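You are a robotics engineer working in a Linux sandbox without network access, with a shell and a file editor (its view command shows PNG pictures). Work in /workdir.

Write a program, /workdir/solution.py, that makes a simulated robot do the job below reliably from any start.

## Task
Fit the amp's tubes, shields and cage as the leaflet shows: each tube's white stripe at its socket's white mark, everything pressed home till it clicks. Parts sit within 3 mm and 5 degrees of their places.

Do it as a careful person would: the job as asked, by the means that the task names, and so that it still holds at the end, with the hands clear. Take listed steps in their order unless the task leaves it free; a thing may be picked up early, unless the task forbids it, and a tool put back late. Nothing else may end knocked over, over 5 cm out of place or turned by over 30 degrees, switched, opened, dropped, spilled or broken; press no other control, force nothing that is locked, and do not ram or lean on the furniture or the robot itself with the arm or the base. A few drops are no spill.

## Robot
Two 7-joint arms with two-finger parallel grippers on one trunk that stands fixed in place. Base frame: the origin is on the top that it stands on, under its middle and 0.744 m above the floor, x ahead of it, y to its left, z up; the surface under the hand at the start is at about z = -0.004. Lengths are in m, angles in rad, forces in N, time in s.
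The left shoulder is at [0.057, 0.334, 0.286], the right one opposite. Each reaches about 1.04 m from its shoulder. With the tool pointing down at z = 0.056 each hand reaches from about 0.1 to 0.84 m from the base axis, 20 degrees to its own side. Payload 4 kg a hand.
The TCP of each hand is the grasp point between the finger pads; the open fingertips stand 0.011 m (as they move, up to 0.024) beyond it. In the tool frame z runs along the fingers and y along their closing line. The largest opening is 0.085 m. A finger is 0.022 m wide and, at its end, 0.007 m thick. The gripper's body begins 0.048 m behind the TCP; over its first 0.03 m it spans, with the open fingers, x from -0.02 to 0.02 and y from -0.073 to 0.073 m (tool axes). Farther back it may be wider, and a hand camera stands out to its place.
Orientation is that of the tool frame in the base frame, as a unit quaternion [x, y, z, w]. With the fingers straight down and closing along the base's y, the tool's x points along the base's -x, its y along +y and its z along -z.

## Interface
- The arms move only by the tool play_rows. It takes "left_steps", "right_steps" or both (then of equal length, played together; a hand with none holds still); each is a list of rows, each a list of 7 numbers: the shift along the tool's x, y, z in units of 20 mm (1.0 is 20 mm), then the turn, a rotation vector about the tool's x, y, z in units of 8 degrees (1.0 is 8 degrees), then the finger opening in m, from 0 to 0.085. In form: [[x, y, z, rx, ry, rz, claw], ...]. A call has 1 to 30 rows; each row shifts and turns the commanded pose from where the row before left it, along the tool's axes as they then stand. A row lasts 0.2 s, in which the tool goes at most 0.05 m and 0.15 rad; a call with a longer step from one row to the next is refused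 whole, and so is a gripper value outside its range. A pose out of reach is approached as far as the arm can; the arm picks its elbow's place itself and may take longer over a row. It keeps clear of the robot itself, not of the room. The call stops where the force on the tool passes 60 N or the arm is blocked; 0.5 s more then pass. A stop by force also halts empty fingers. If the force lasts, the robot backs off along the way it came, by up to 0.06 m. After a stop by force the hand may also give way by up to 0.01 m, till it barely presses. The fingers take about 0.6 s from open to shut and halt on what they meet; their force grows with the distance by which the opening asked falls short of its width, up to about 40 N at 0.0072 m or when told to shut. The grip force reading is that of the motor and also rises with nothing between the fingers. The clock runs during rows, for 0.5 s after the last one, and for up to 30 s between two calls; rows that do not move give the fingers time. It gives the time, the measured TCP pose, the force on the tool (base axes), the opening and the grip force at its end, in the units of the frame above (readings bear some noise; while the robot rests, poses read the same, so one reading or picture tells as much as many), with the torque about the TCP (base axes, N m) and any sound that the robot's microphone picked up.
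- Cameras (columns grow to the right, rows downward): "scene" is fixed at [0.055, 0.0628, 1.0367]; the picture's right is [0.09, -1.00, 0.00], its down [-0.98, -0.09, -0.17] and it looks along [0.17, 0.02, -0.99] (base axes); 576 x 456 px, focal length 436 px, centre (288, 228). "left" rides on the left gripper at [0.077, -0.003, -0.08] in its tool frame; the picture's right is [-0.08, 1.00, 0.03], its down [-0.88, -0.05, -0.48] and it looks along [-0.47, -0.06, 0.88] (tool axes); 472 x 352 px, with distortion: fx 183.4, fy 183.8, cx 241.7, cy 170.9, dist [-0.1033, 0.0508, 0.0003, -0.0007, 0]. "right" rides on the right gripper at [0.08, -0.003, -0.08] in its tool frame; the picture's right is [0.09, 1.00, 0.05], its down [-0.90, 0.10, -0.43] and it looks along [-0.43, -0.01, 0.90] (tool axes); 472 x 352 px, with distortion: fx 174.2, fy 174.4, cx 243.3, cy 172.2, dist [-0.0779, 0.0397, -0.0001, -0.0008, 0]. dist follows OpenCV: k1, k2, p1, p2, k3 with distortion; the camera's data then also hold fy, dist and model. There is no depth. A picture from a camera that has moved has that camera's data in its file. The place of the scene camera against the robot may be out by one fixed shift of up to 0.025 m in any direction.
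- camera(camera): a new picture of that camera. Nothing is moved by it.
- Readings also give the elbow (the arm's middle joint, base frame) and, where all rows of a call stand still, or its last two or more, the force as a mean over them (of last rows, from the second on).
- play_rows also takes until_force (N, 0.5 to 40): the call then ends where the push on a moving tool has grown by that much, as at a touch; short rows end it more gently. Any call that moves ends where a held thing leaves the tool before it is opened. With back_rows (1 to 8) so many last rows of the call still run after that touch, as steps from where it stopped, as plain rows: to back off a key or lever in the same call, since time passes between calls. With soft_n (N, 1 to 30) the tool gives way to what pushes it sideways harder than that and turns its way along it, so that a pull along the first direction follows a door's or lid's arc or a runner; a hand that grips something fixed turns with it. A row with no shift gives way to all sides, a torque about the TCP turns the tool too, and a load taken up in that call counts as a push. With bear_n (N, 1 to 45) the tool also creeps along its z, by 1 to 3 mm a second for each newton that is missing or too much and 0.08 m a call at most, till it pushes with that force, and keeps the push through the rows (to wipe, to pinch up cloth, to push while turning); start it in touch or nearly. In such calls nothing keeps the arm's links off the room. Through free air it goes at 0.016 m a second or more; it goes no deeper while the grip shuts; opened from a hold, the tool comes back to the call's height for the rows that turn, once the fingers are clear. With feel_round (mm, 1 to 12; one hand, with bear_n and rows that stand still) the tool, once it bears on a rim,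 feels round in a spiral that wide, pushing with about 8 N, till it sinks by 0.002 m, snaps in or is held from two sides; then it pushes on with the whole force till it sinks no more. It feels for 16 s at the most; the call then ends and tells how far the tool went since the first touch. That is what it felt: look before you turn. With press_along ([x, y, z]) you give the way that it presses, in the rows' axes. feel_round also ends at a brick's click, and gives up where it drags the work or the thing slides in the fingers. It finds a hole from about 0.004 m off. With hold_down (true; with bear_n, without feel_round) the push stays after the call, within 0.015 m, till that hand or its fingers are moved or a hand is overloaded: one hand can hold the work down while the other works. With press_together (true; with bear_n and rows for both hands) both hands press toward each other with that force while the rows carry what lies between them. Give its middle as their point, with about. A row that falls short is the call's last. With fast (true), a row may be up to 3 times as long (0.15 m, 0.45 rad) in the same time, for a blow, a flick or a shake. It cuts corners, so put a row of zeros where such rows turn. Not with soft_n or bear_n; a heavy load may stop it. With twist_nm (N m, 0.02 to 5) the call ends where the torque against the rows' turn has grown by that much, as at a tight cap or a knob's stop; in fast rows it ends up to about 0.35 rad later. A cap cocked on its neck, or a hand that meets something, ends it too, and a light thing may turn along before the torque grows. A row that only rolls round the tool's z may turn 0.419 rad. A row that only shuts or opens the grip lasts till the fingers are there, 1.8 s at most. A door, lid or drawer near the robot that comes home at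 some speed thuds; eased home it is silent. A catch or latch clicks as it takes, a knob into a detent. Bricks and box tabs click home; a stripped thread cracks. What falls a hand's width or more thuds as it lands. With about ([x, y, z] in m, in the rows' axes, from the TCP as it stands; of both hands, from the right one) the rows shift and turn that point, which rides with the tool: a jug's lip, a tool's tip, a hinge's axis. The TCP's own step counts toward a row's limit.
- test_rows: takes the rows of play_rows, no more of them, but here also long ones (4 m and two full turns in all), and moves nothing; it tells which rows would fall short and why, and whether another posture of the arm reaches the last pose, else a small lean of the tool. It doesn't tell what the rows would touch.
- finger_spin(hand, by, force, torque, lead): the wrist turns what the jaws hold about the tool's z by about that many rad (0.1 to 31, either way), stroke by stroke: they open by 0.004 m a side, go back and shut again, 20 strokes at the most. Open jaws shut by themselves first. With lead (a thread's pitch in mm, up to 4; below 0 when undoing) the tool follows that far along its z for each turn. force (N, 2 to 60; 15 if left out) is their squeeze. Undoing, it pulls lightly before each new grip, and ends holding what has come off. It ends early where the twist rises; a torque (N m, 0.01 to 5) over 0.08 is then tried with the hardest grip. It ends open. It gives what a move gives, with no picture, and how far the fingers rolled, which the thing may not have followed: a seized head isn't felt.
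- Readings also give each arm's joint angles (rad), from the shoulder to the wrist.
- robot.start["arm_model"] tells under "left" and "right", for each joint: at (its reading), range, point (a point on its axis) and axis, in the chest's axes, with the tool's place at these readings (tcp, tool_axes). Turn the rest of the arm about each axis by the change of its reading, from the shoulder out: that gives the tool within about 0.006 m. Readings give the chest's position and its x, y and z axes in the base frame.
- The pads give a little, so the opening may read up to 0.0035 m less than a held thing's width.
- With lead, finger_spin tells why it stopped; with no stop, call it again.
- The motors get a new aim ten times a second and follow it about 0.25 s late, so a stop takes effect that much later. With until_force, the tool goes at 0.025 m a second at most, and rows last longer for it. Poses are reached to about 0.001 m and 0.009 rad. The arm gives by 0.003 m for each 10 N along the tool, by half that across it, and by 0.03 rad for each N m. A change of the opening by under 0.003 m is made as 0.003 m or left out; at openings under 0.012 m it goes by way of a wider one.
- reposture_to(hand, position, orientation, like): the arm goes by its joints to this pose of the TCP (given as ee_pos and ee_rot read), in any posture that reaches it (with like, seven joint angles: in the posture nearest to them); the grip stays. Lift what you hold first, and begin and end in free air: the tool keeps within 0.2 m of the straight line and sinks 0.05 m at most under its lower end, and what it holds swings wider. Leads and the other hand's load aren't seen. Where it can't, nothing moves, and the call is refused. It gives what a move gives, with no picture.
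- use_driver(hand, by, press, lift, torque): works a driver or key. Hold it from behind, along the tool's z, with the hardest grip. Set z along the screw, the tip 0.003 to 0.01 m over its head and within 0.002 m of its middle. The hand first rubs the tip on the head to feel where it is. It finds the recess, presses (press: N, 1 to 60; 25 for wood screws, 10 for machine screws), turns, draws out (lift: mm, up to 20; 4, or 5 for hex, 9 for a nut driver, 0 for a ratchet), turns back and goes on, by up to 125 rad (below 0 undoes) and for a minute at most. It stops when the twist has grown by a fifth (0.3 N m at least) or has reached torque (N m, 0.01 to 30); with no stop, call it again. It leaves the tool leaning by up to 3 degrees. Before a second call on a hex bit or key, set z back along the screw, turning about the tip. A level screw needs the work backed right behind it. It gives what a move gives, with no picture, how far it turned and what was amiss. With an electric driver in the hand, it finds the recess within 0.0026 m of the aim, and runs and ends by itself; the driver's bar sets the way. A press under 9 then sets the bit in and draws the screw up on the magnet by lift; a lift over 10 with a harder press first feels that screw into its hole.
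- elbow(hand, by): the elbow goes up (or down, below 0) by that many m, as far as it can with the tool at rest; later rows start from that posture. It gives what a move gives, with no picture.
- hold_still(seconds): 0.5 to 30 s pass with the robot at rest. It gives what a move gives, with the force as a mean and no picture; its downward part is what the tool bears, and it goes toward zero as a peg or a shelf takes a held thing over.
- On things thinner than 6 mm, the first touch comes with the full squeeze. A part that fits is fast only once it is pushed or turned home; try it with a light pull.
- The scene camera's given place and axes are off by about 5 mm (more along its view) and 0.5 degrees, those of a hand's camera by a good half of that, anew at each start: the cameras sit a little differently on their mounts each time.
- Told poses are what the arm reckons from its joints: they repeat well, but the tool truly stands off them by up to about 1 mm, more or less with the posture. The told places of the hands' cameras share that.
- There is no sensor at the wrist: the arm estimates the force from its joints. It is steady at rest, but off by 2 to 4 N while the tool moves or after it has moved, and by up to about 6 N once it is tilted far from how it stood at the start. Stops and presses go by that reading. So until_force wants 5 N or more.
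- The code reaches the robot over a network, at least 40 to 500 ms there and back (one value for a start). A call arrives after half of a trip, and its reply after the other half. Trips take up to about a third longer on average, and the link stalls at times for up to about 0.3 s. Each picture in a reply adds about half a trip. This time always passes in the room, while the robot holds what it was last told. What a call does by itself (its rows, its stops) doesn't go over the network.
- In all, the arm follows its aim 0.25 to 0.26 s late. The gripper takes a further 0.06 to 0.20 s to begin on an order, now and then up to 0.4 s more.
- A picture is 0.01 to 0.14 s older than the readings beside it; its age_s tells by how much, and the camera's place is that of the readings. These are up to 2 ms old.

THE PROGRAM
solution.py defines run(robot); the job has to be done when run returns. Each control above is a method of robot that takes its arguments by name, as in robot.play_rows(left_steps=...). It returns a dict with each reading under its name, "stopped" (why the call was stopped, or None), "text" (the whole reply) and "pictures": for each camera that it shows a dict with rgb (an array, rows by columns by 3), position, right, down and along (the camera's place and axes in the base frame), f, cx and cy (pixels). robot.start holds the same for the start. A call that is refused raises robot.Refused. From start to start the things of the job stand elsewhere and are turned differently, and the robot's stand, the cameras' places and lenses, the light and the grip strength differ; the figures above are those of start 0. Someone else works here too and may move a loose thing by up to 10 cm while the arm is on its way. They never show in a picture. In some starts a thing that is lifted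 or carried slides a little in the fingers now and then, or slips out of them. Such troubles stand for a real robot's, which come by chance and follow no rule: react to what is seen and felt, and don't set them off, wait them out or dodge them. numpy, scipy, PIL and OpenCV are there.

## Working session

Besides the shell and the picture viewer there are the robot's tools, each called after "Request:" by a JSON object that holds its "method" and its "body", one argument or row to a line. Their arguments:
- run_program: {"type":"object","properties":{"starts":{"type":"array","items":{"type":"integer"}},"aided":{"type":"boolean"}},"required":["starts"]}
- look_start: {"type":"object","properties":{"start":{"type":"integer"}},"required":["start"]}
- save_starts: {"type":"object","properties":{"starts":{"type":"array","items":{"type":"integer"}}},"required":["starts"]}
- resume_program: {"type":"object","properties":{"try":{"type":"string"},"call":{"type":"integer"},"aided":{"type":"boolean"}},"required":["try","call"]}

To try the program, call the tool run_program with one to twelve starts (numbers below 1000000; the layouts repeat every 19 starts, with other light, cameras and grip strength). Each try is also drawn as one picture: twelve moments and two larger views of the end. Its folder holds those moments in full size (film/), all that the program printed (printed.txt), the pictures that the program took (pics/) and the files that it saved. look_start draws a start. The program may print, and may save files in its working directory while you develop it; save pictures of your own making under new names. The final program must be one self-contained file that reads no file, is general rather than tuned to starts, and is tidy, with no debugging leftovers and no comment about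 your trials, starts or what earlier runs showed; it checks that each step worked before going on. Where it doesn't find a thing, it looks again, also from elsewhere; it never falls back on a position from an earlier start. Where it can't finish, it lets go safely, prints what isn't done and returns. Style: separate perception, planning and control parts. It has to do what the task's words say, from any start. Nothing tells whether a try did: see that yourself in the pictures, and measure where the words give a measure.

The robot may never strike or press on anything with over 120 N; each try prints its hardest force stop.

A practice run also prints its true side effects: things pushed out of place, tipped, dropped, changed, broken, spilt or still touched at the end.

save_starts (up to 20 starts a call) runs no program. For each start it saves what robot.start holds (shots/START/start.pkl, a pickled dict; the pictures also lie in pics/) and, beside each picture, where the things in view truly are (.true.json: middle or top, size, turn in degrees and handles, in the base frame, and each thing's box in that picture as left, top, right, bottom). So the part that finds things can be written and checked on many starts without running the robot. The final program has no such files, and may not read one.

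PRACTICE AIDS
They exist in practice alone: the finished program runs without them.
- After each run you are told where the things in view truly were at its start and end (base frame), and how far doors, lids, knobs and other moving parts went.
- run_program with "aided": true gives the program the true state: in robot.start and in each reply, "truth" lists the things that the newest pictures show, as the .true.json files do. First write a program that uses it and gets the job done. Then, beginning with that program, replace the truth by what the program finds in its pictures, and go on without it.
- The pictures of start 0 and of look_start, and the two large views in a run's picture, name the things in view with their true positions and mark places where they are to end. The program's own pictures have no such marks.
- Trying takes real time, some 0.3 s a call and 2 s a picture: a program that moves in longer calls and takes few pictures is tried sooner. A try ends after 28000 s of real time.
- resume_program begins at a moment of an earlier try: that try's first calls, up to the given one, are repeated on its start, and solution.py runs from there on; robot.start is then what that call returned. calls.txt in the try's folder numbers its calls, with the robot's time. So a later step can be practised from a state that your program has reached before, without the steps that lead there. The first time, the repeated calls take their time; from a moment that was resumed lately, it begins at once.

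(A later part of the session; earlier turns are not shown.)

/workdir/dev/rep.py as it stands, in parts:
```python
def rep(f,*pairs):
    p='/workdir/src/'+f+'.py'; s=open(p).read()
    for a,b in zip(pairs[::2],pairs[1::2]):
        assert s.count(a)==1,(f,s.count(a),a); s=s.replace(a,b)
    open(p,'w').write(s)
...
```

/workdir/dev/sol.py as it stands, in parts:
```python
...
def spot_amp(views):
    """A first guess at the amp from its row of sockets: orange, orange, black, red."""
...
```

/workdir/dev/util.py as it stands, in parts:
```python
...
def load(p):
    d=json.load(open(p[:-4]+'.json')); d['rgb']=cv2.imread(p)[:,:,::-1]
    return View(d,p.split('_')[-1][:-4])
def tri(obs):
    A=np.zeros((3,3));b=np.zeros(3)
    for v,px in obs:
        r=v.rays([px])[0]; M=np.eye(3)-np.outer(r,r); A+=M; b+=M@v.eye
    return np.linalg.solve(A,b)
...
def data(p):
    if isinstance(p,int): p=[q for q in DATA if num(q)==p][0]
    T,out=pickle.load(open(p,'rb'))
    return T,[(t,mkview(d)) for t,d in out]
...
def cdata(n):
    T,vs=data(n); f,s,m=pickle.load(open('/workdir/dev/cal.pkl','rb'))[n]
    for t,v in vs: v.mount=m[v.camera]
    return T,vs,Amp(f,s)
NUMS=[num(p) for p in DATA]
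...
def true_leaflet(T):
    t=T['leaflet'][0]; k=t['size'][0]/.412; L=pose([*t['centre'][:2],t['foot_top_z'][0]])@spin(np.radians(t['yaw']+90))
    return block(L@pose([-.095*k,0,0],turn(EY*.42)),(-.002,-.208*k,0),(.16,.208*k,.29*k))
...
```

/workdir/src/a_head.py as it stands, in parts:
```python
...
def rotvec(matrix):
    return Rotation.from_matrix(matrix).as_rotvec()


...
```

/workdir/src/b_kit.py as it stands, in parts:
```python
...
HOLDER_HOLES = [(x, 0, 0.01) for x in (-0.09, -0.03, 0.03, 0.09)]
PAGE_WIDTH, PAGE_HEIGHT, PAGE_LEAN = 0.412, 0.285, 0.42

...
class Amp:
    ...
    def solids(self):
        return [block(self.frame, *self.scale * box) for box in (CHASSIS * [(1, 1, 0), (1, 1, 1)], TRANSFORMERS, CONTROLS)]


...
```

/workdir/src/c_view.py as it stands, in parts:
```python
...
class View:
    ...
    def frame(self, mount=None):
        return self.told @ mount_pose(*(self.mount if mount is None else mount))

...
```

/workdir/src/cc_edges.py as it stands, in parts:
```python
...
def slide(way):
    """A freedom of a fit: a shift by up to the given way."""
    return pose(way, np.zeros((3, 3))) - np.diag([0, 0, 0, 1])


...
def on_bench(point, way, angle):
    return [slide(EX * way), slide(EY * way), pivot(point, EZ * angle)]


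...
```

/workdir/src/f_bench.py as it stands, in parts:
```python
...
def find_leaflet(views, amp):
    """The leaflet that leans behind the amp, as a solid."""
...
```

```bash
cd /workdir && cat src/t_job.py
```

```text
# ======================================================================================
# The job
# ======================================================================================

# Where along the row of sockets to look, from which azimuth and elevation, and the camera's rolls.
CALIBRATION_VIEWS = [(0.03, 115, 48, range(0, 360, 30)), (0.06, 180, 62, range(0, 360, 30)),
                     (-0.06, 180, 62, range(0, 360, 30)), (0.02, 180, 80, (0, 15, -15)),
                     (0, 180, 85, (90, 75, 105)), (-0.02, 180, 80, (180, 165, 195))]


def overhead(distance):
    """Camera offsets: straight above if the arm gets there, else leaning."""
    return [distance * EZ, (distance + 0.04) * EZ] + [
        distance * bearing(azimuth, np.radians(elevation)) / np.sin(np.radians(elevation))
        for elevation in (70, 50) for azimuth in angles_to(360, 90)]


def aslant(distance, azimuth, elevation):
    """Camera offsets near a bearing, which is given in degrees."""
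    return [(distance + more) * bearing(np.radians(azimuth + aside), np.radians(elevation + higher))
            for more, higher in ((0, 0), (0.03, 12)) for aside in (0, 25, -25)]


class Job:
    def __init__(self, robot):
        self.body, self.bench = Body(robot), None
        self.steps, self.held = list(STEPS), {}
        self.is_surveyed = False

    # ---- getting about

    def solids(self, without=None, headroom=0.04):
        return unknown_room() if self.bench is None else room(self.bench, headroom) + self.bench.solids(without)

    def travel(self, hand, tool, posture):
        self.body.travel(hand, tool, posture, self.solids())

    def look(self, hand, target, offsets, **options):
        """A list with the picture of a target, empty if the hand can't get a view of it."""
        view = self.body.look(hand, target, offsets, options.pop("solids", self.solids()), **options)
        return [] if view is None else [view]

    def park(self, hand):
        place = np.array([0.38, 0.4 if hand == "left" else -0.4, 0.36])
        if np.linalg.norm(self.body.tool(hand)[:3, 3] - place) < 0.01:
            return
        mover = self.body.mover(hand, self.solids())
        tools = [pose(place, DOWN) @ spin(angle) for angle in angles_to(360, 90)]
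        (posture, _), tool = min(((reachable(mover, [tool]), tool) for tool in tools), key=lambda o: o[0][1])
        if posture is None:
            raise Setback(f"the {hand} arm can't get out of the way")
        self.travel(hand, tool, posture)

    def hands_for(self, point):
        return HANDS if point[1] > 0 else HANDS[::-1]

    # ---- finding things

    def find_amp(self):
        """Finds the amp and the leaflet, and calibrates the hand cameras on the sockets."""
        self.bench, views, amp = None, [], None
        for hand in HANDS:
            self.park(hand)
        for hand, y in (("left", 0.0), ("left", 0.15), ("right", -0.15), ("right", 0.0)):
            self.park(other(hand))
            views += self.look(hand, (0.4, y, 0.05), aslant(0.42, 180, 75))
            if (amp := spot_amp(views[-1:])) is not None:
                break
        else:
            raise Setback("the amp is not in sight")
        for hand, side in zip(HANDS, (1, -1)):
            self.park(other(hand))
            for y, azimuth in ((0.05, 180), (0.22, 170)):
                views += self.look(hand, amp.point([0.2, side * y, 0.1]), aslant(0.42, side * azimuth, 55))
        if (leaflet := find_leaflet(views, amp)) is None:
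            raise Setback("the leaflet is not in sight")
        self.bench, close = Bench(amp, leaflet), []
        solids = self.solids(headroom=0.105)
        for hand, side in (("right", -1), ("left", 1)):
            self.park(other(hand))
            for y, azimuth, elevation, rolls in CALIBRATION_VIEWS:
                offsets = [distance * bearing(np.radians(side * azimuth), np.radians(elevation))
                           for distance in (0.17, 0.195, 0.22)]
                close += self.look(hand, amp.point([0, side * y, SOCKET_TOP]), offsets, solids=solids, rolls=rolls)
        if (amp := calibrate(close, amp, self.body.mounts)) is None:
            raise Setback("the sockets are not seen well enough")
        self.bench = Bench(amp, find_leaflet(views, amp) or leaflet)
        note("amp", amp=amp, leaflet=self.bench.leaflet, views=views + close, mounts=self.body.mounts, support=DEBUG["leaflet"])  # DEV

    def survey(self):
        """Looks over the whole bench for the parts that are still to be fitted."""
        bench, views = self.bench, []
        wanted = [kind for kind, _ in self.steps]
        for shift in (0.0, 0.065):
            places = grid(np.arange(0.13, 0.6, 0.13) - shift, np.arange(-0.35, 0.43, 0.14) - shift, [bench.amp.bench])
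            places[:, 1] += bench.amp.frame[1, 3] / 2
            places = [place for place in places if bench.leaflet.distance(place + 0.05 * EZ) > 0]
            for hand in HANDS:
                self.park(other(hand))
                for place in sorted((p for p in places if self.hands_for(p)[0] == hand), key=lambda p: abs(p[1])):
                    views += self.look(hand, place, overhead(0.26), solids=self.solids(headroom=0.115))
            bench.locate_holder(views)
            if bench.holder is not None and wanted[0].is_tube:
                views += self.look_at_holder()
            bench.survey(views, wanted)
            note("survey", bench=bench, views=views, wanted=wanted, found=[(p.kind.name, round(p.score, 2), p.middle) for p in bench.loose])  # DEV
            if len(bench.loose) == len(wanted):
                break
        self.is_surveyed = True

    def look_at_holder(self):
        holder, views = self.bench.holder, []
        hand = self.hands_for(holder[:3, 3])[0]
        self.park(other(hand))
        along = np.degrees(np.arctan2(holder[1, 0], holder[0, 0]))
        for azimuth, x in ((90, 0.05), (90, -0.05), (-90, 0)):
            views += self.look(hand, carry(holder, [x, 0, 0.05]), aslant(0.25, along + azimuth, 48),
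                               solids=self.solids(headroom=0.115))
        return views

    def examine(self, part):
        """Fits a loose part anew from close by, and finds which end is its top."""
        bench, views = self.bench, []
        distance = 0.21 if part.kind is CAGE else 0.17
        along = np.degrees(np.arctan2(part.axis[1], part.axis[0]))
        bearings = (0, 180, 90) if part.kind is SHIELD else (45, 165, 285)
        screens = bench.screens(part)
        for hand in self.hands_for(part.middle):
            self.park(other(hand))
            for offsets in [overhead(distance)] + [aslant(distance, along + azimuth, 52) for azimuth in bearings]:
                views += self.look(hand, part.middle, offsets)
            if len(views) > 2:
                break
        found = refine(part, views, screens)
        note("examine", part=part, found=found, views=views, screens=screens, score=found.score, ends=DEBUG.get("ends"))  # DEV
        if found.score < FOUND:
            self.is_surveyed = False
            raise Setback(f"the {part.kind.name} is not where it was seen")
        part.frame, part.score = found.frame, found.score
        bench.refit_near(part, views)

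    # ---- handling parts

    def hold(self, hand, part):
        """Notes what a hand holds, in its tool frame."""
        self.held = {} if part is None else {hand: part}
        self.body.loads = {name: part_balls(part) if name in self.held else np.empty((0, 4)) for name in HANDS}

    def shut_on(self, hand, grasp):
        width = self.body.grip(hand, 0)
        note("shut", hand=hand, width=width, expected=grasp.width)  # DEV
        return max(grasp.width - 0.0045, 0.0008) < width < grasp.width + 0.004

    def reach_in(self, hand, grasp):
        """Moves open jaws from the approach round a part and shuts them; backs out if that fails."""
        body = self.body
        stopped = (body.glide(hand, grasp.approach) or body.glide(hand, grasp.tool @ pose(EZ * -0.04))
                   or body.glide(hand, grasp.tool, 0.004, until_force=9))
        if stopped or not self.shut_on(hand, grasp):
            body.grip(hand, grasp.opening)
            body.glide(hand, grasp.approach)
            raise Setback(f"the {hand} hand did not get its grip ({stopped or 'wrong width'})")

    def pick(self, kind):
        body, bench = self.body, self.bench
        if not self.is_surveyed or kind not in [part.kind for part in bench.loose]:
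            self.survey()
        choices = [part for part in bench.loose if part.kind is kind]
        if not choices:
            raise Setback(f"no {kind.name} is in sight")
        part = min(choices, key=lambda p: min([g.cost for g in clear_grasps(p, self.solids(p, 0), body.cameras["left"])], default=9) - 3 * p.score)
        for _ in range(8):
            self.examine(part)
            grasp = plan_pick(part, {hand: Mover(body.stance(hand), body.stance(other(hand)), self.solids(part, 0), np.empty((0, 4)))
                                     for hand in self.hands_for(part.middle)})
            note("grasp", grasp=grasp, cost=grasp and grasp.cost, bench=bench, part=part)  # DEV
            if grasp is not None:
                break
            self.make_room(part)
        else:
            raise Setback(f"there is no room to grasp the {kind.name}")
        hand = grasp.hand
        self.park(other(hand))
        body.grip(hand, grasp.opening)
        self.travel(hand, grasp.approach, grasp.posture)
        self.confirm(part, hand)
        self.reach_in(hand, grasp)
        bench.loose.remove(part)
        self.hold(hand, part.moved(inverse(grasp.tool)))
        if stopped := body.glide(hand, pose(EZ * 0.07) @ grasp.tool, 0.012):
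            raise Setback(f"lifting the {kind.name} was stopped: {stopped}")

    def confirm(self, part, hand):
        """A last look, in case the part has been moved meanwhile."""
        view = self.body.picture(hand)
        seen = best_fit([part], [view], self.bench.screens(part), 0.004)
        note("confirm", part=part, found=seen, views=[view], score=seen.score, shift=seen.middle - part.middle)  # DEV
        if seen.score < 0.3 * part.score or np.linalg.norm(seen.middle - part.middle) > 0.004:
            raise Setback(f"the {part.kind.name} has moved")

    def make_room(self, part):
        raise Setback("no room")

    def hand_over(self, giver):
        """Passes the held part to the other hand, which takes it by its top."""
        body, taker, held = self.body, other(giver), self.held[giver]
        self.park(taker)
        body.grip(taker, OPEN)
        offer = next(plan_handovers(held, body.stance(giver), body.stance(taker), self.solids(), self.bench.amp.bench), None)
        if offer is None:
            raise Setback("the hands find no place to meet")
        self.travel(giver, *offer)
        part = held.moved(body.tool(giver))
        views = [body.picture(giver)]
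        round_axis = axes_from(part.axis, body.tool(giver)[:3, 2])
        distance = 0.24 if part.kind is CAGE else 0.17
        for sign in (1, -1):
            views += self.look(taker, part.middle, [distance * round_axis @ bearing(sign * np.radians(azimuth), np.radians(elevation))
                                                   for elevation, azimuth in grid((35, 50, 65), (60, 90, 30))])
        for attempt in range(2):
            found = fit_held(held, giver, views)
            note("offer", hand=giver, part=held, found=found, views=views, score=found.score, shift=found.middle - held.middle, at=part.middle, axis=part.axis)  # DEV
            if found.score > 0.15:
                held = found
                self.hold(giver, held)
            if attempt == 0:
                grasp = plan_receipt(held.moved(body.tool(giver)), body.stance(giver), body.stance(taker), self.solids())
                if grasp is None:
                    raise Setback(f"the {taker} hand can't get at the top of the {held.kind.name}")
                in_part = inverse(body.tool(giver) @ held.frame) @ grasp.tool
                self.travel(taker, grasp.approach, grasp.posture)
                views += [body.picture(taker)]
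        part = held.moved(body.tool(giver))
        grasp = replace(grasp, tool=part.frame @ in_part)
        body.grip(taker, grasp.opening)
        self.reach_in(taker, grasp)
        body.grip(giver, body.width(giver) + 0.018)
        self.hold(taker, part.moved(inverse(body.tool(taker))))
        body.glide(giver, body.aims[giver] @ pose(EZ * -0.06), 0.012)
        self.park(giver)
        body.grip(giver, OPEN)

    def inspect(self, hand):
        """Turns the held part before the other hand's camera to measure how it is held."""
        body, watcher, held = self.body, other(hand), self.held[hand]
        self.park(watcher)
        body.grip(watcher, OPEN)
        showing = next(plan_showings(held, body.stance(hand), body.stance(watcher), self.solids(), self.bench.amp.bench), None)
        if showing is None:
            raise Setback(f"there is no room to look at the {held.kind.name}")
        tool, posture, way, viewpoint = showing
        self.travel(hand, tool, posture)
        self.travel(watcher, *viewpoint)
        views = [body.picture(watcher)]
        for angle in angles_to(360, 60)[1:]:
            if stopped := body.glide(hand, tool @ spin(way * angle), swing=0.3):
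                raise Setback(f"turning the {held.kind.name} was stopped: {stopped}")
            views.append(body.picture(watcher))
        found = fit_held(held, hand, views)
        stripe = stripe_angle(found, [view.seen_from(hand) for view in views]) if held.kind.is_tube else np.pi
        note("inspect", hand=hand, part=held, found=found, views=views + [body.picture(hand)], score=found.score, foot=found.frame[:3, 3], axis=found.axis, stripe=stripe, ev=DEBUG.get("stripe"), st=DEBUG.get("stripes"), at=tool[:3, 3])  # DEV
        self.park(watcher)
        if found.score < 0.2 or stripe is None:
            raise Setback(f"the {held.kind.name} is not seen well in the hand")
        self.hold(hand, replace(found, frame=found.frame @ spin(stripe - np.pi)))

    def insert(self, hand, seat):
        """Lowers the held part onto its seat, presses it home and lets go."""
        body, held = self.body, self.held[hand]
        turns = angles_to(360, 30 if held.kind is SHIELD else 180 if held.kind is CAGE else 360)
        covered = [part.length for part in self.bench.seated if seat.solid().distance(part.middle) < 0]
        rise = max(covered, default=0.03) + 0.03
        placing = plan_placing(held, [seat.frame @ spin(angle) for angle in turns], rise, body.mover(hand, self.solids()))
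        if placing is None:
            raise Setback(f"the {hand} arm can't reach the seat of the {held.kind.name}")
        tool, posture = placing
        above = pose(EZ * rise) @ tool
        self.travel(hand, above, posture)
        note("hover", hand=hand, part=held, views=[body.picture(hand)], seat=seat, expect=held.moved(body.tool(hand)).middle)  # DEV
        body.sounds.clear()
        tool = self.lower(hand, tool, rise, held.kind)
        is_home = tool is not None and self.press(hand, tool)
        if not is_home:
            body.glide(hand, above, 0.01)
            raise Setback(f"the {held.kind.name} did not click home")
        body.grip(hand, body.width(hand) + 0.009)
        self.hold(hand, None)
        self.bench.seated.append(seat)
        body.glide(hand, pose(EZ * 0.07) @ body.aims[hand], 0.012)
        body.grip(hand, OPEN)

    def lower(self, hand, tool, rise, kind):
        """Feels the way down to a tool pose, trying spots round it. Gives the pose that went in, or None."""
        body = self.body
        body.glide(hand, pose(EZ * (rise - 0.02)) @ tool, 0.01)
        spots = [np.zeros(3), *0.0016 * heading(angles_to(360, 60)), *0.003 * heading(angles_to(360, 30))]
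        for spot in spots:
            aim = pose(spot) @ tool
            height = body.tool(hand)[2, 3] - tool[2, 3]
            body.glide(hand, pose(EZ * height) @ aim)
            stopped = body.glide(hand, pose(EZ * -0.002) @ aim, 0.003, until_force=7)
            height = body.tool(hand)[2, 3] - tool[2, 3]
            note("lower", spot=spot, height=height, stopped=stopped, force=body.force(hand), sounds=list(body.sounds), off=body.tool(hand)[:3, 3] - aim[:3, 3])  # DEV
            if body.sounds or height < (0.003 if kind is CAGE else 0.0055):
                return aim
            body.glide(hand, pose(EZ * (height + 0.003)) @ aim)
        return None

    def press(self, hand, tool):
        """Pushes down harder step by step until the part clicks, then eases off. Tells if it clicked."""
        body = self.body
        touch = body.tool(hand)[2, 3] - tool[2, 3]
        rest = body.force(hand)[2]
        for depth in np.arange(0.002, 0.026, 0.002):
            if body.sounds or body.force(hand)[2] > 46:
                break
            stopped = body.glide(hand, pose(EZ * (touch - depth)) @ tool)
            note("press", depth=depth, height=body.tool(hand)[2, 3] - tool[2, 3], force=body.force(hand), stopped=stopped, sounds=list(body.sounds))  # DEV
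        body.glide(hand, pose(EZ * (body.tool(hand)[2, 3] - tool[2, 3])) @ tool)
        return bool(body.sounds)

    def verify(self, hand, seat):
        amp, views = self.bench.amp, []
        front = np.degrees(np.arctan2(-amp.frame[1, 0], -amp.frame[0, 0]))
        for aside in (-30, 30):
            views += self.look(hand, seat.point(EZ * 0.03), aslant(0.18 if seat.kind is not CAGE else 0.24, front + aside, 48))
        freedoms = [slide(0.003 * way) for way in (EX, EY, 2 * EZ)]
        found = fit_part(seat, freedoms, views, self.bench.screens(seat))
        stripe = stripe_angle(found, views, self.bench.screens(seat)) if seat.kind.is_tube else None
        note("verify", part=seat, found=found, views=views, score=found.score, shift=found.middle - seat.middle, stripe=stripe and np.degrees(stripe) - 180, seat=seat.middle)  # DEV

    def fit(self, kind, place):
        seat = Part(kind, self.bench.amp.scale, pose(self.bench.amp.point(place), self.bench.amp.frame[:3, :3]))
        if not self.held:
            self.pick(kind)
        (hand, held), = self.held.items()
        if not is_top_hold(held):
            self.hand_over(hand)
            hand = other(hand)
        self.inspect(hand)
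        self.insert(hand, seat)
        self.steps.pop(0)
        self.verify(hand, seat)

    def recover(self):
        for hand in list(self.held):
            if self.body.grip(hand, 0) < 0.0008:
                self.hold(hand, None)
                self.is_surveyed = False
        for hand in HANDS:
            if hand not in self.held:
                self.body.grip(hand, OPEN)

    def work(self):
        if self.bench is None:
            self.find_amp()
        setbacks = 0
        while self.steps and setbacks < 4:
            checkpoint(self)  # DEV
            try:
                self.fit(*self.steps[0])
                setbacks = 0
            except Setback as setback:
                print(f"Setback: {setback}")
                note("setback", text=str(setback))  # DEV
                setbacks += 1
                self.recover()
        for hand in HANDS:
            self.park(hand)
        print("left:", [kind.name for kind, _ in self.steps])


def run(robot):
    Job(robot).work()
```

```bash
cd /workdir && cat dev/harness.py dev/mk.sh dev/util.py dev/rep.py; ls runs/016_start0 runs/016_start0/pics runs/016_start0/n; cat runs/016_start0/log.txt
```

```text
import os; os.environ["OMP_NUM_THREADS"]=os.environ["OPENBLAS_NUM_THREADS"]="1"
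import sys, pickle, time, copy, importlib.util, shutil, glob
shutil.copy('/workdir/dev/sol.py','sol_copy.py')
spec=importlib.util.spec_from_file_location('sol','sol_copy.py'); sol=importlib.util.module_from_spec(spec); sys.modules['sol']=sol; spec.loader.exec_module(sol)
import numpy as np, cv2
cv2.setNumThreads(1)
np.set_printoptions(precision=4,suppress=True,linewidth=250)
sol.View.__getstate__=lambda s:{k:v for k,v in s.__dict__.items() if k not in('tone','robot_range')}
sol.Kind.__reduce__=lambda k:{'preamp tube':'PREAMP','power tube':'POWER','rectifier':'RECTIFIER','shield':'SHIELD','cage':'CAGE'}[k.name]
RESUME=None
class Spy:
    def __init__(s,r): s.r=r; s.n=0; s.start=r.start; s.Refused=r.Refused; s.t=0; s.truth=None
    def __getattr__(s,name):
        f=getattr(s.r,name)
        def call(**k):
            out=f(**k); s.n+=1; s.t=out.get('t',s.t)
            if out.get('truth'): s.truth=out['truth']
            if out.get('heard') or (out.get('stopped') and 'until_force' not in k): sol.note('event',call=name,heard=out.get('heard'),stopped=out.get('stopped'),L=out.get('left_ee_pos'),R=out.get('right_ee_pos'))
            return out
        return call
def run(robot):
    spy=Spy(robot); log=open('log.txt','w'); count=[0]; t0=time.time(); os.makedirs('n',exist_ok=True)
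    def short(v):
        if isinstance(v,float): return f'{v:.4g}'
        if isinstance(v,(list,tuple)): return '('+' '.join(map(short,v))+')'
        return str(v)
    def note(tag,**k):
        count[0]+=1
        big=('views','bench','part','found','screens','amp','leaflet','grasp','wanted','seat_part','mounts')
        s=' '.join(f'{a}={short(b)}' for a,b in k.items() if not isinstance(b,(sol.Part,sol.Bench)) and (a not in big or a=='found'))
        if spy.truth and 'views' in k and 'part' in k:
            key=k['part'].kind.name.split()[0]; k['truth']=spy.truth
            s+=' TRUTH '+str([(t['centre'],t['yaw'],t['tilt']) for t in spy.truth if key in t['name'] or (tag=='verify' and 'chassis' in t['name'])])
        log.write(f"{count[0]} c{spy.n} t{spy.t:.0f} cpu{time.process_time():.0f} r{time.time()-t0:.0f} {tag} {k['part'].kind.name if 'part' in k else ''} {s}\n"); log.flush()
        if 'views' in k or 'bench' in k: pickle.dump(k,open(f'n/{count[0]:03d}_{tag}.pkl','wb'))
    def checkpoint(job):
        job.body.robot=None; job.body.readings.pop('pictures',None); pickle.dump(job,open(f'n/ck_{spy.n}.pkl','wb')); job.body.robot=spy; note('checkpoint')
    sol.note,sol.checkpoint=note,checkpoint
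    if RESUME:
        job=pickle.load(open(RESUME,'rb')); job.body.robot=spy; spy.n=int(RESUME.split('_')[-1][:-4])
    else: job=sol.Job(spy)
    job.work()
#!/bin/bash
# dev build: dev/sol.py = all sources; solution.py = harness. optional arg: checkpoint to resume from
cd /workdir; for f in src/*.py; do cat $f; echo; echo; done > dev/sol.py; python3 -m py_compile dev/sol.py
if [ -n "$1" ]; then sed "s|^RESUME=None|RESUME='/workdir/$1'|" dev/harness.py > solution.py; else cp dev/harness.py solution.py; fi
import os; os.environ["OMP_NUM_THREADS"]=os.environ["OPENBLAS_NUM_THREADS"]="1"
import sys, json, glob, pickle, os
for f in sorted(glob.glob('/workdir/src/*.py')):
    exec(compile(open(f).read(),f,'exec'),globals())
np.set_printoptions(precision=4,suppress=True,linewidth=170)
def load(p):
    d=json.load(open(p[:-4]+'.json')); d['rgb']=cv2.imread(p)[:,:,::-1]
    return View(d,p.split('_')[-1][:-4])
def tri(obs):
    A=np.zeros((3,3));b=np.zeros(3)
    for v,px in obs:
        r=v.rays([px])[0]; M=np.eye(3)-np.outer(r,r); A+=M; b+=M@v.eye
    return np.linalg.solve(A,b)
def save(n,im): cv2.imwrite(f'/workdir/v/{n}.png',np.clip(im,0,255).astype(np.uint8)[...,::-1] if im.ndim==3 else np.clip(im,0,255).astype(np.uint8))
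def tile(ims,cols):
    ims=[np.dstack([i]*3) if i.ndim==2 else i for i in ims]
    h=max(i.shape[0] for i in ims); w=max(i.shape[1] for i in ims)
    ims=[np.pad(i,((0,h-i.shape[0]),(0,w-i.shape[1]),(0,0))) for i in ims]
    while len(ims)%cols: ims.append(np.zeros_like(ims[0]))
    return np.vstack([np.hstack(ims[i:i+cols]) for i in range(0,len(ims),cols)])
DATA=sorted(glob.glob('/workdir/runs/009_*/views.pkl')+glob.glob('/workdir/runs/01[01]_*/views.pkl'),key=lambda p:int(p.split('start')[1].split('/')[0]))
def mkview(d):
    v=View.__new__(View); v.__dict__.update({k:x for k,x in d.items() if k in('camera','tools','blockers','rgb','told','mount','focal','centre','dist')}); return v
def num(p): return int(p.split('start')[1].split('/')[0])
def data(p):
    if isinstance(p,int): p=[q for q in DATA if num(q)==p][0]
    T,out=pickle.load(open(p,'rb'))
    return T,[(t,mkview(d)) for t,d in out]
def label(im,t): im=np.ascontiguousarray(np.clip(im,0,255).astype(np.uint8)); cv2.putText(im,str(t),(2,12),0,.42,(255,255,0),1); return im
def cdata(n):
    T,vs=data(n); f,s,m=pickle.load(open('/workdir/dev/cal.pkl','rb'))[n]
    for t,v in vs: v.mount=m[v.camera]
    return T,vs,Amp(f,s)
NUMS=[num(p) for p in DATA]
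KN={'preamp tube':PREAMP,'power tube':POWER,'rectifier tube':RECTIFIER,'tube shield':SHIELD,'tube cage':CAGE}
def draw(v,pts,centre,r,size=300,col=(0,255,0)):
    px=v.project(np.asarray(centre,float)); k=size/2/r
    M=np.array([[k,0,size/2-px[0]*k],[0,k,size/2-px[1]*k]])
    im=cv2.warpAffine(np.clip(v.tone*110,0,255).astype(np.uint8),M,(size,size),flags=cv2.INTER_CUBIC)
    for q in v.project(np.reshape(pts,(-1,3))):
        x,y=np.rint(M@[*q,1]).astype(int)
        if 0<=x<size and 0<=y<size: im[y,x]=col
    return im
def drawpart(v,p,size=300,zoom=.75):
    return draw(v,carry(p.frame,part_outline(p,carry(inverse(p.frame),v.eye))),p.middle,v.focal[0]*p.length*zoom*(1.3 if p.kind is CAGE else 1)/np.linalg.norm(v.eye-p.middle),size)
WANT=[PREAMP,PREAMP,POWER,RECTIFIER,SHIELD,SHIELD,CAGE]
def true_leaflet(T):
    t=T['leaflet'][0]; k=t['size'][0]/.412; L=pose([*t['centre'][:2],t['foot_top_z'][0]])@spin(np.radians(t['yaw']+90))
    return block(L@pose([-.095*k,0,0],turn(EY*.42)),(-.002,-.208*k,0),(.16,.208*k,.29*k))
def drawplan(plan,parts,solids=(),k=1):
    im=cv2.resize(np.clip(plan.tone*110,0,255).astype(np.uint8)[::-1,::-1],None,fx=k,fy=k,interpolation=cv2.INTER_CUBIC)
    px=lambda p:tuple(np.rint((((plan.sheet[-1,-1]-p)/plan.STEP)[[1,0]]+.5)*k-.5).astype(int).tolist())
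    for p in parts:
        cv2.line(im,px(p.frame[:3,3]),px(p.frame[:3,3]+p.axis*p.length),(0,255,0)); cv2.circle(im,px(p.frame[:3,3]),2,(0,255,0))
        cv2.putText(im,f'{p.kind.name[:3]}{p.score*100:.0f}',px(p.middle),0,.35,(255,255,0))
    for s in solids:
        c=carry(s.frame,heading(np.arange(0,6.3,.3))*s.half[0]) if s.is_round else carry(s.frame,np.array([(1,1,0),(1,-1,0),(-1,-1,0),(-1,1,0)])*s.half)
        cv2.polylines(im,[np.array([px(q) for q in c])],True,(0,255,255))
    return im
def rep(f,*pairs):
    p='/workdir/src/'+f+'.py'; s=open(p).read()
    for a,b in zip(pairs[::2],pairs[1::2]):
        assert s.count(a)==1,(f,s.count(a),a); s=s.replace(a,b)
    open(p,'w').write(s)
def between(f,a,b,new):
    p='/workdir/src/'+f+'.py'; s=open(p).read(); i=s.index(a); j=s.index(b,i+1) if b else len(s)
    open(p,'w').write(s[:i]+new+s[j:])
runs/016_start0:
__pycache__
calls.txt
film
film.png
log.txt
n
pics
printed.txt
sol_copy.py
solution.py

runs/016_start0/n:

runs/016_start0/pics:
000_left.json
000_left.png
000_right.json
000_right.png
000_scene.json
000_scene.png
006_left.json
006_left.png
008_left.json
008_left.png
011_left.json
011_left.png
015_right.json
015_right.png
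017_right.json
017_right.png
```

```bash
cd /workdir && python3 dev/mont.py a 1 3 runs/016_start0/pics/0{06,08,11}_left.png runs/016_start0/pics/01[57]_right.png runs/016_start0/pics/000_scene.png; cat runs/016_start0/calls.txt; cat runs/016_start0/printed.txt | tail -20; cat dev/mont.py
```

```text
1 2.4 s reposture_to
2 5.1 s reposture_to
3 12.7 s reposture_to
4 12.9 s camera
5 15.3 s reposture_to
6 15.5 s camera
7 21.6 s reposture_to
8 21.8 s camera
9 23.7 s reposture_to
10 26.7 s reposture_to
11 26.9 s camera
12 30.9 s reposture_to
13 31.1 s camera
Traceback (most recent call last):
  File "solution.py", line 42, in run
    job.work()
    ~~~~~~~~^^
  File "/workdir/runs/016_start0/sol_copy.py", line 2118, in work
    self.find_amp()
    ~~~~~~~~~~~~~^^
  File "/workdir/runs/016_start0/sol_copy.py", line 1838, in find_amp
    raise Setback("the leaflet is not in sight")
sol.Setback: the leaflet is not in sight
import sys, cv2, numpy as np, os
# mont.py out scale cols [rot] files...
out,sc,cols=sys.argv[1],float(sys.argv[2]),int(sys.argv[3]); fs=sys.argv[4:]
rot=fs[0]=='rot'
if rot: fs=fs[1:]
ims=[]
for f in fs:
    im=cv2.imread(f)
    if rot and 'scene' not in f: im=im[::-1,::-1]
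    if ims: im=cv2.resize(im,ims[0].shape[1::-1],interpolation=cv2.INTER_CUBIC)
    else: im=cv2.resize(im,None,fx=sc,fy=sc,interpolation=cv2.INTER_CUBIC if sc>1 else cv2.INTER_AREA)
    cv2.putText(im,os.path.basename(f)[:-4],(4,16),0,0.55,(0,255,255),1); ims.append(im)
while len(ims)%cols: ims.append(np.zeros_like(ims[0]))
cv2.imwrite(out,np.vstack([np.hstack(ims[i:i+cols]) for i in range(0,len(ims),cols)]))Traceback (most recent call last):
  File "/workdir/dev/mont.py", line 14, in <module>
    cv2.imwrite(out,np.vstack([np.hstack(ims[i:i+cols]) for i in range(0,len(ims),cols)]))
    ~~~~~~~~~~~^^^^^^^^^^^^^^^^^^^^^^^^^^^^^^^^^^^^^^^^^^^^^^^^^^^^^^^^^^^^^^^^^^^^^^^^^^^
cv2.error: OpenCV(4.12.0) /io/opencv/modules/imgcodecs/src/loadsave.cpp:1051: error: (-2:Unspecified error) could not find a writer for the specified extension in function 'imwrite_'
```

View /workdir/v/a.png

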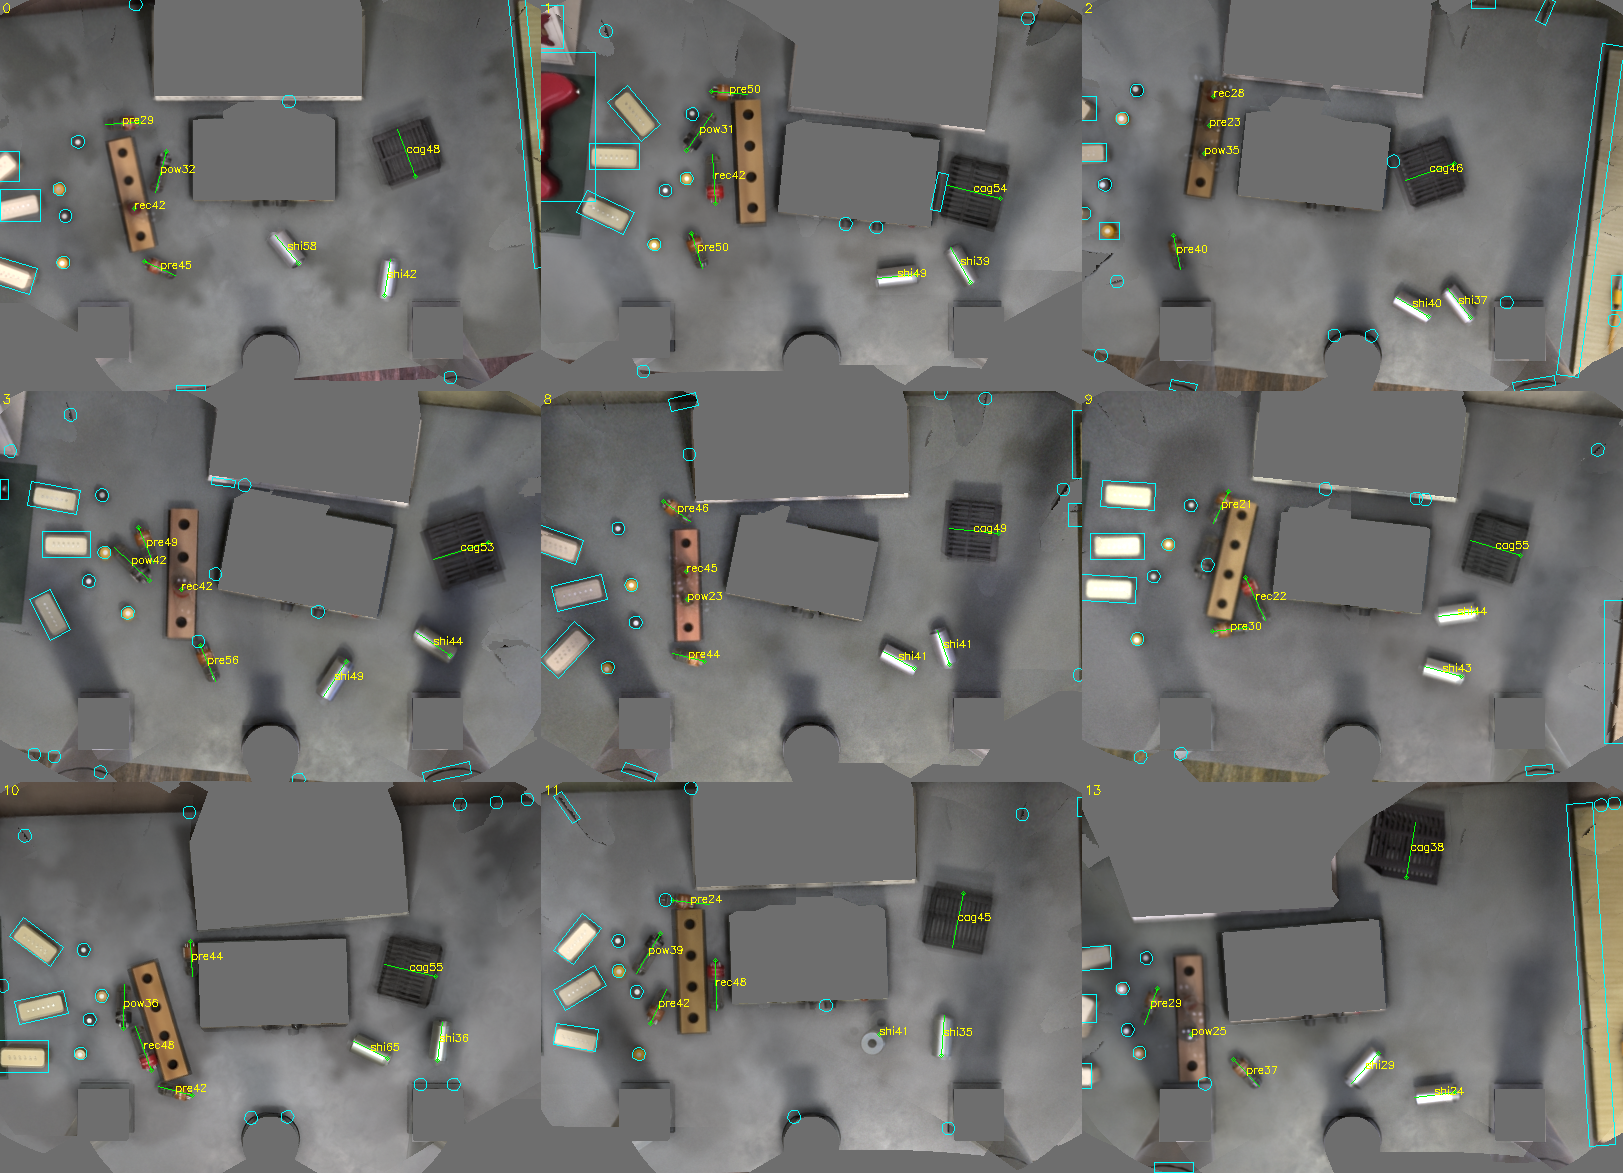

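```bash
cd /workdir && python3 dev/mont.py v/b.png 1 3 runs/016_start0/pics/0{06,08,11}_left.png runs/016_start0/pics/01[57]_right.png runs/016_start0/pics/000_scene.png
```

```text
(no output)
```

View /workdir/v/b.png

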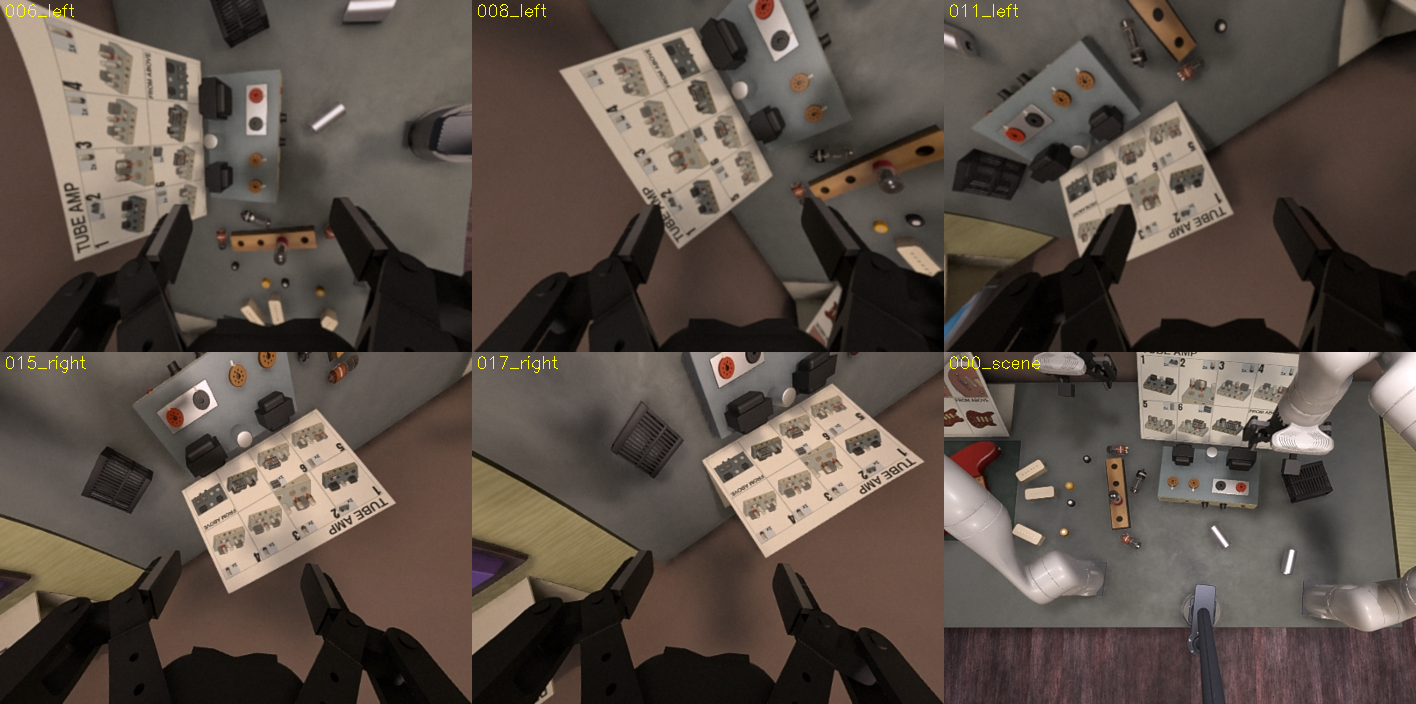

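```bash
cd /workdir && cat > dev/t_leaf.py <<'E'
exec(open('/workdir/dev/util.py').read())
R='runs/016_start0/pics/'
V=[load(R+n+'.png') for n in('006_left','008_left','011_left','015_right','017_right')]
tl=tri([(V[0],(75,260)),(V[1],(680-472,248)),(V[2],(1233-944,213)),(V[3],(395,503-352)),(V[4],(923-472,461-352))])
tr=tri([(V[1],(559-472,70)),(V[3],(229,593-352)),(V[4],(766-472,558-352))])
bl=tri([(V[1],(773-472,175)),(V[2],(1177-944,101)),(V[3],(318,409-352)),(V[4],(833-472,383-352))])
br=tri([(V[3],(182,491-352)),(V[4],(703-472,455-352))])
print(tl,tr,bl,br)
print('w',np.linalg.norm(tl-tr),np.linalg.norm(bl-br),'h',np.linalg.norm(tl-bl),np.linalg.norm(tr-br),'lean',np.arctan2((tl-bl)[0],(tl-bl)[2]),np.arctan2((tr-br)[0],(tr-br)[2]))
T,_=data(0); print(T['leaflet'])
amp=spot_amp(V[:1]); print(amp)
print(find_leaflet(V,amp),DEBUG['leaflet'])
for n in NUMS: t=data(n)[0]['leaflet'][0]; print(n,t['size'],np.array(t['size'])/t['size'][0],t['tilt'])
E
python3 dev/t_leaf.py
```

```text
[0.6718 0.2315 0.2534] [ 0.6667 -0.1806  0.256 ] [ 0.5246  0.2348 -0.0067] [ 0.5103 -0.1768  0.0159]
w 0.41214876577085796 0.41251003318773244 h 0.29884108194166326 0.28656933214145003 lean 0.5148084982244333 0.5773631308120126
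[{'name': 'leaflet', 'centre': [0.619, 0.025, 0.126], 'size': [0.412, 0.189, 0.26], 'yaw': -90.0, 'tilt': 0, 'foot_top_z': [-0.004, 0.256]}]
Amp(frame=array([[ 1.    ,  0.    ,  0.    ,  0.368 ],
       [ 0.    ,  1.    ,  0.    ,  0.0119],
       [ 0.    ,  0.    ,  1.    , -0.0009],
       [ 0.    ,  0.    ,  0.    ,  1.    ]]), scale=np.float64(0.9458128078817734))
None 0.23588270171149733
0 [0.412, 0.189, 0.26] [1.     0.4587 0.6311] 0
1 [0.389, 0.179, 0.246] [1.     0.4602 0.6324] 0
2 [0.397, 0.182, 0.251] [1.     0.4584 0.6322] 0
3 [0.4, 0.183, 0.252] [1.     0.4575 0.63  ] 0
4 [0.418, 0.192, 0.264] [1.     0.4593 0.6316] 0
5 [0.409, 0.188, 0.258] [1.     0.4597 0.6308] 0
6 [0.407, 0.187, 0.257] [1.     0.4595 0.6314] 0
7 [0.439, 0.201, 0.278] [1.     0.4579 0.6333] 0
8 [0.424, 0.195, 0.268] [1.     0.4599 0.6321] 0
9 [0.407, 0.187, 0.257] [1.     0.4595 0.6314] 0
10 [0.42, 0.193, 0.265] [1.     0.4595 0.631 ] 0
11 [0.437, 0.2, 0.276] [1.     0.4577 0.6316] 0
12 [0.425, 0.195, 0.269] [1.     0.4588 0.6329] 0
13 [0.401, 0.184, 0.254] [1.     0.4589 0.6334] 0
14 [0.389, 0.179, 0.246] [1.     0.4602 0.6324] 0
15 [0.445, 0.204, 0.281] [1.     0.4584 0.6315] 0
16 [0.42, 0.193, 0.265] [1.     0.4595 0.631 ] 0
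17 [0.428, 0.196, 0.271] [1.     0.4579 0.6332] 0
18 [0.389, 0.178, 0.246] [1.     0.4576 0.6324] 0
20 [0.389, 0.179, 0.246] [1.     0.4602 0.6324] 0
22 [0.4, 0.183, 0.252] [1.     0.4575 0.63  ] 0
28 [0.407, 0.187, 0.257] [1.     0.4595 0.6314] 0
```

```bash
cd /workdir && python3 - <<'E'
exec(open('dev/rep.py').read())
rep('b_kit','0.412, 0.285, 0.42','0.412, 0.3, np.radians(30)')
E
sed -i 's/turn(EY\*.42)/turn(EY*.524)/; s/(.16,.208\*k,.29\*k)/(.16,.208*k,.305*k)/' dev/util.py
cat > dev/t_leaf.py <<'E'
exec(open('/workdir/dev/util.py').read())
import time
def cmp(L,T):
    if L is None: return None
    t=true_leaflet(T); return (L.frame[:3,3]-t.frame[:3,3])*1000, np.degrees(rotvec(L.frame[:3,:3]@t.frame[:3,:3].T)),(L.half-t.half)*1000
for n in (0,7):
    V=[load(p) for p in sorted(glob.glob(f'runs/016_start{n}/pics/0*.png'))[3:]]
    T,_=data(n); amp=spot_amp(V[:1]); t=time.time()
    print(cmp(find_leaflet(V,amp),T),DEBUG['leaflet'],time.time()-t)
for n in NUMS:
    T,vs,amp=cdata(n); V=[v for t,v in vs if t in('over','survey')]
    print(n,cmp(find_leaflet(V,amp),T),DEBUG['leaflet'])
E
python3 dev/t_leaf.py
```

```text
(array([-2.5379, -1.8664,  3.9146]), array([-0.0001, -0.023 , -0.4839]), array([0.    , 1.2224, 0.8901])) 0.42882927175088537 0.8732330799102783
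(array([-8.567 , -3.5934,  0.8627]), array([-0.0014, -0.0229, -1.0845]), array([ 0.    , -0.5789, -0.4899])) 0.484427600860961 0.8268024921417236Traceback (most recent call last):
  File "/workdir/dev/t_leaf.py", line 12, in <module>
    print(n,cmp(find_leaflet(V,amp),T),DEBUG['leaflet'])
                ~~~~~~~~~~~~^^^^^^^
  File "/workdir/src/f_bench.py", line 121, in find_leaflet
    fits = sorted((fit(guess, (1.0,)) for guess in guesses), key=lambda f: -f[1])
  File "/workdir/src/f_bench.py", line 121, in <genexpr>
    fits = sorted((fit(guess, (1.0,)) for guess in guesses), key=lambda f: -f[1])
                   ~~~^^^^^^^^^^^^^^^
  File "/workdir/src/f_bench.py", line 116, in fit
    return fit_outline(outline, frame, on_bench(foot, 0.022, 0.09) + [grow], views, amp.solids()[:2], rounds)
  File "/workdir/src/cc_edges.py", line 138, in fit_outline
    search = EdgeSearch(outline, frame, np.multiply(freedoms, share), views, solids)
  File "/workdir/src/cc_edges.py", line 81, in __init__
    if any(view.drift for view in views):
       ~~~^^^^^^^^^^^^^^^^^^^^^^^^^^^^^^
  File "/workdir/src/cc_edges.py", line 81, in <genexpr>
    if any(view.drift for view in views):
           ^^^^^^^^^^
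AttributeError: 'View' object has no attribute 'drift'. Did you mean: 'dist'?
```

```bash
cd /workdir && python3 - <<'E'
exec(open('dev/rep.py').read())
rep('f_bench','on_bench(foot, 0.022, 0.09) + [grow], views, amp.solids()[:2], rounds)','on_bench(foot, 0.022, 0.09) + [grow, slide(EZ * 0.008)],\n                           views, amp.solids()[:2], rounds)')
E
sed -i "s/'focal','centre','dist')}); return v/'focal','centre','dist')}); v.drift=0; return v/" dev/util.py; python3 dev/t_leaf.py
```

```text
(array([-1.5554, -1.6543,  2.1327]), array([-0.0001, -0.023 , -0.5088]), array([0.    , 2.4737, 1.8012])) 0.4827211786315971 1.0316901206970215
(array([-1.4273, -1.2413, -2.6272]), array([-0.0013, -0.023 , -0.2795]), array([ 0.    , -0.4984, -0.4313])) 0.5273869692169832 0.8920235633850098
0 (array([ 2.8054,  0.1036, -3.5684]), array([ 0.    , -0.023 ,  0.2145]), array([ 0.   , -1.556, -1.133])) 0.3752744407241546
1 (array([12.4263, 24.3293, 20.2231]), array([-0.0027, -0.0228,  0.3499]), array([ 0.    , 26.1826, 19.1232])) 0.6715901308590749
2 (array([ 4.6966, -6.2913,  4.2515]), array([-0.0024, -0.0229, -0.0506]), array([0.    , 5.7713, 4.2404])) 0.7089671756534225
3 (array([-0.0273, -0.1206,  5.0516]), array([-0.0032, -0.0228,  0.0851]), array([0.    , 0.2337, 0.2006])) 0.5814902538102046
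4 (array([ 0.0963, -0.2204,  5.1079]), array([-0.0021, -0.0229, -0.2481]), array([ 0.    ,  0.0201, -0.0006])) 0.562212831093005
5 (array([ 1.5936, -4.3512,  3.8903]), array([-0.0017, -0.0229, -0.4479]), array([0.    , 2.6362, 1.9271])) 0.8130960849398425
6 (array([ 2.4899, -0.1618, -6.0501]), array([ 0.0017, -0.0229,  0.5313]), array([ 0.    , -2.1108, -1.5243])) 0.7938634042357282
7 (array([0.9941, 1.2684, 4.5144]), array([-0.0013, -0.023 , -0.319 ]), array([0.    , 1.0529, 0.6983])) 0.7757984161029152
8 (array([ 1.1304, -0.5508,  5.2236]), array([ 0.0007, -0.023 , -0.4586]), array([0.    , 0.5199, 0.3482])) 0.48713707728534245
9 (array([ 2.9338, -0.9455, -6.3719]), array([-0.0025, -0.0229, -0.3776]), array([ 0.    , -2.2011, -1.5901])) 0.473402243321535
10 (array([0.4349, 0.0237, 4.4441]), array([ 0.002 , -0.0229,  0.208 ]), array([ 0.    , -0.0714, -0.0723])) 0.7675495177508059
11 (array([-3.987 , 14.0465, -8.1309]), array([ 0.0008, -0.023 , -0.0511]), array([  0.    , -15.3505, -11.2409])) 0.6227952204952222
12 (array([ 0.7224,  2.4224, -2.6153]), array([ 0.0008, -0.023 ,  0.0522]), array([ 0.    , -4.2087, -3.0975])) 0.7745792673559315
13 (array([ 0.3484, -0.0749,  4.7852]), array([ 0.0013, -0.023 ,  0.268 ]), array([0.    , 1.3229, 0.9911])) 0.7346986110693048
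14 (array([ 0.1536, -0.7929,  4.735 ]), array([ 0.0008, -0.023 ,  0.0968]), array([0.    , 1.2853, 0.9941])) 0.7485153019948644
15 (array([ -8.4385,  20.979 , -13.9649]), array([ 0.0016, -0.0229,  0.0643]), array([  0.    , -23.4694, -17.173 ])) 0.8811484938524116
16 (array([-0.0427,  0.3821,  5.3976]), array([-0.0003, -0.023 ,  0.4676]), array([0.    , 0.1093, 0.0593])) 0.5645587365833951
17 (array([ -2.6255, -16.2306, -12.9523]), array([ 0.0008, -0.023 ,  0.1149]), array([  0.    , -17.3221, -12.6537])) 0.7020798542736816
18 (array([ 3.8847, -9.9267, 11.4982]), array([ 0.0005, -0.023 ,  0.5076]), array([ 0.    , 10.5639,  7.7504])) 0.7007118438583448
20 (array([1.306 , 0.2544, 4.0522]), array([-0.0027, -0.0228,  0.3532]), array([0.    , 1.1217, 0.875 ])) 0.6066205175473965
22 (array([ 1.4077, -0.8631, -1.7204]), array([-0.0032, -0.0228,  0.0532]), array([ 0.    , -0.6387, -0.4347])) 0.8763129116127832
28 (array([ 0.7119, -0.3464,  2.4838]), array([-0.0024, -0.0229, -0.1703]), array([ 0.   , -0.45 , -0.315])) 0.616883940018208
```

```bash
cd /workdir && dev/mk.sh
```

```text
(no output)
```

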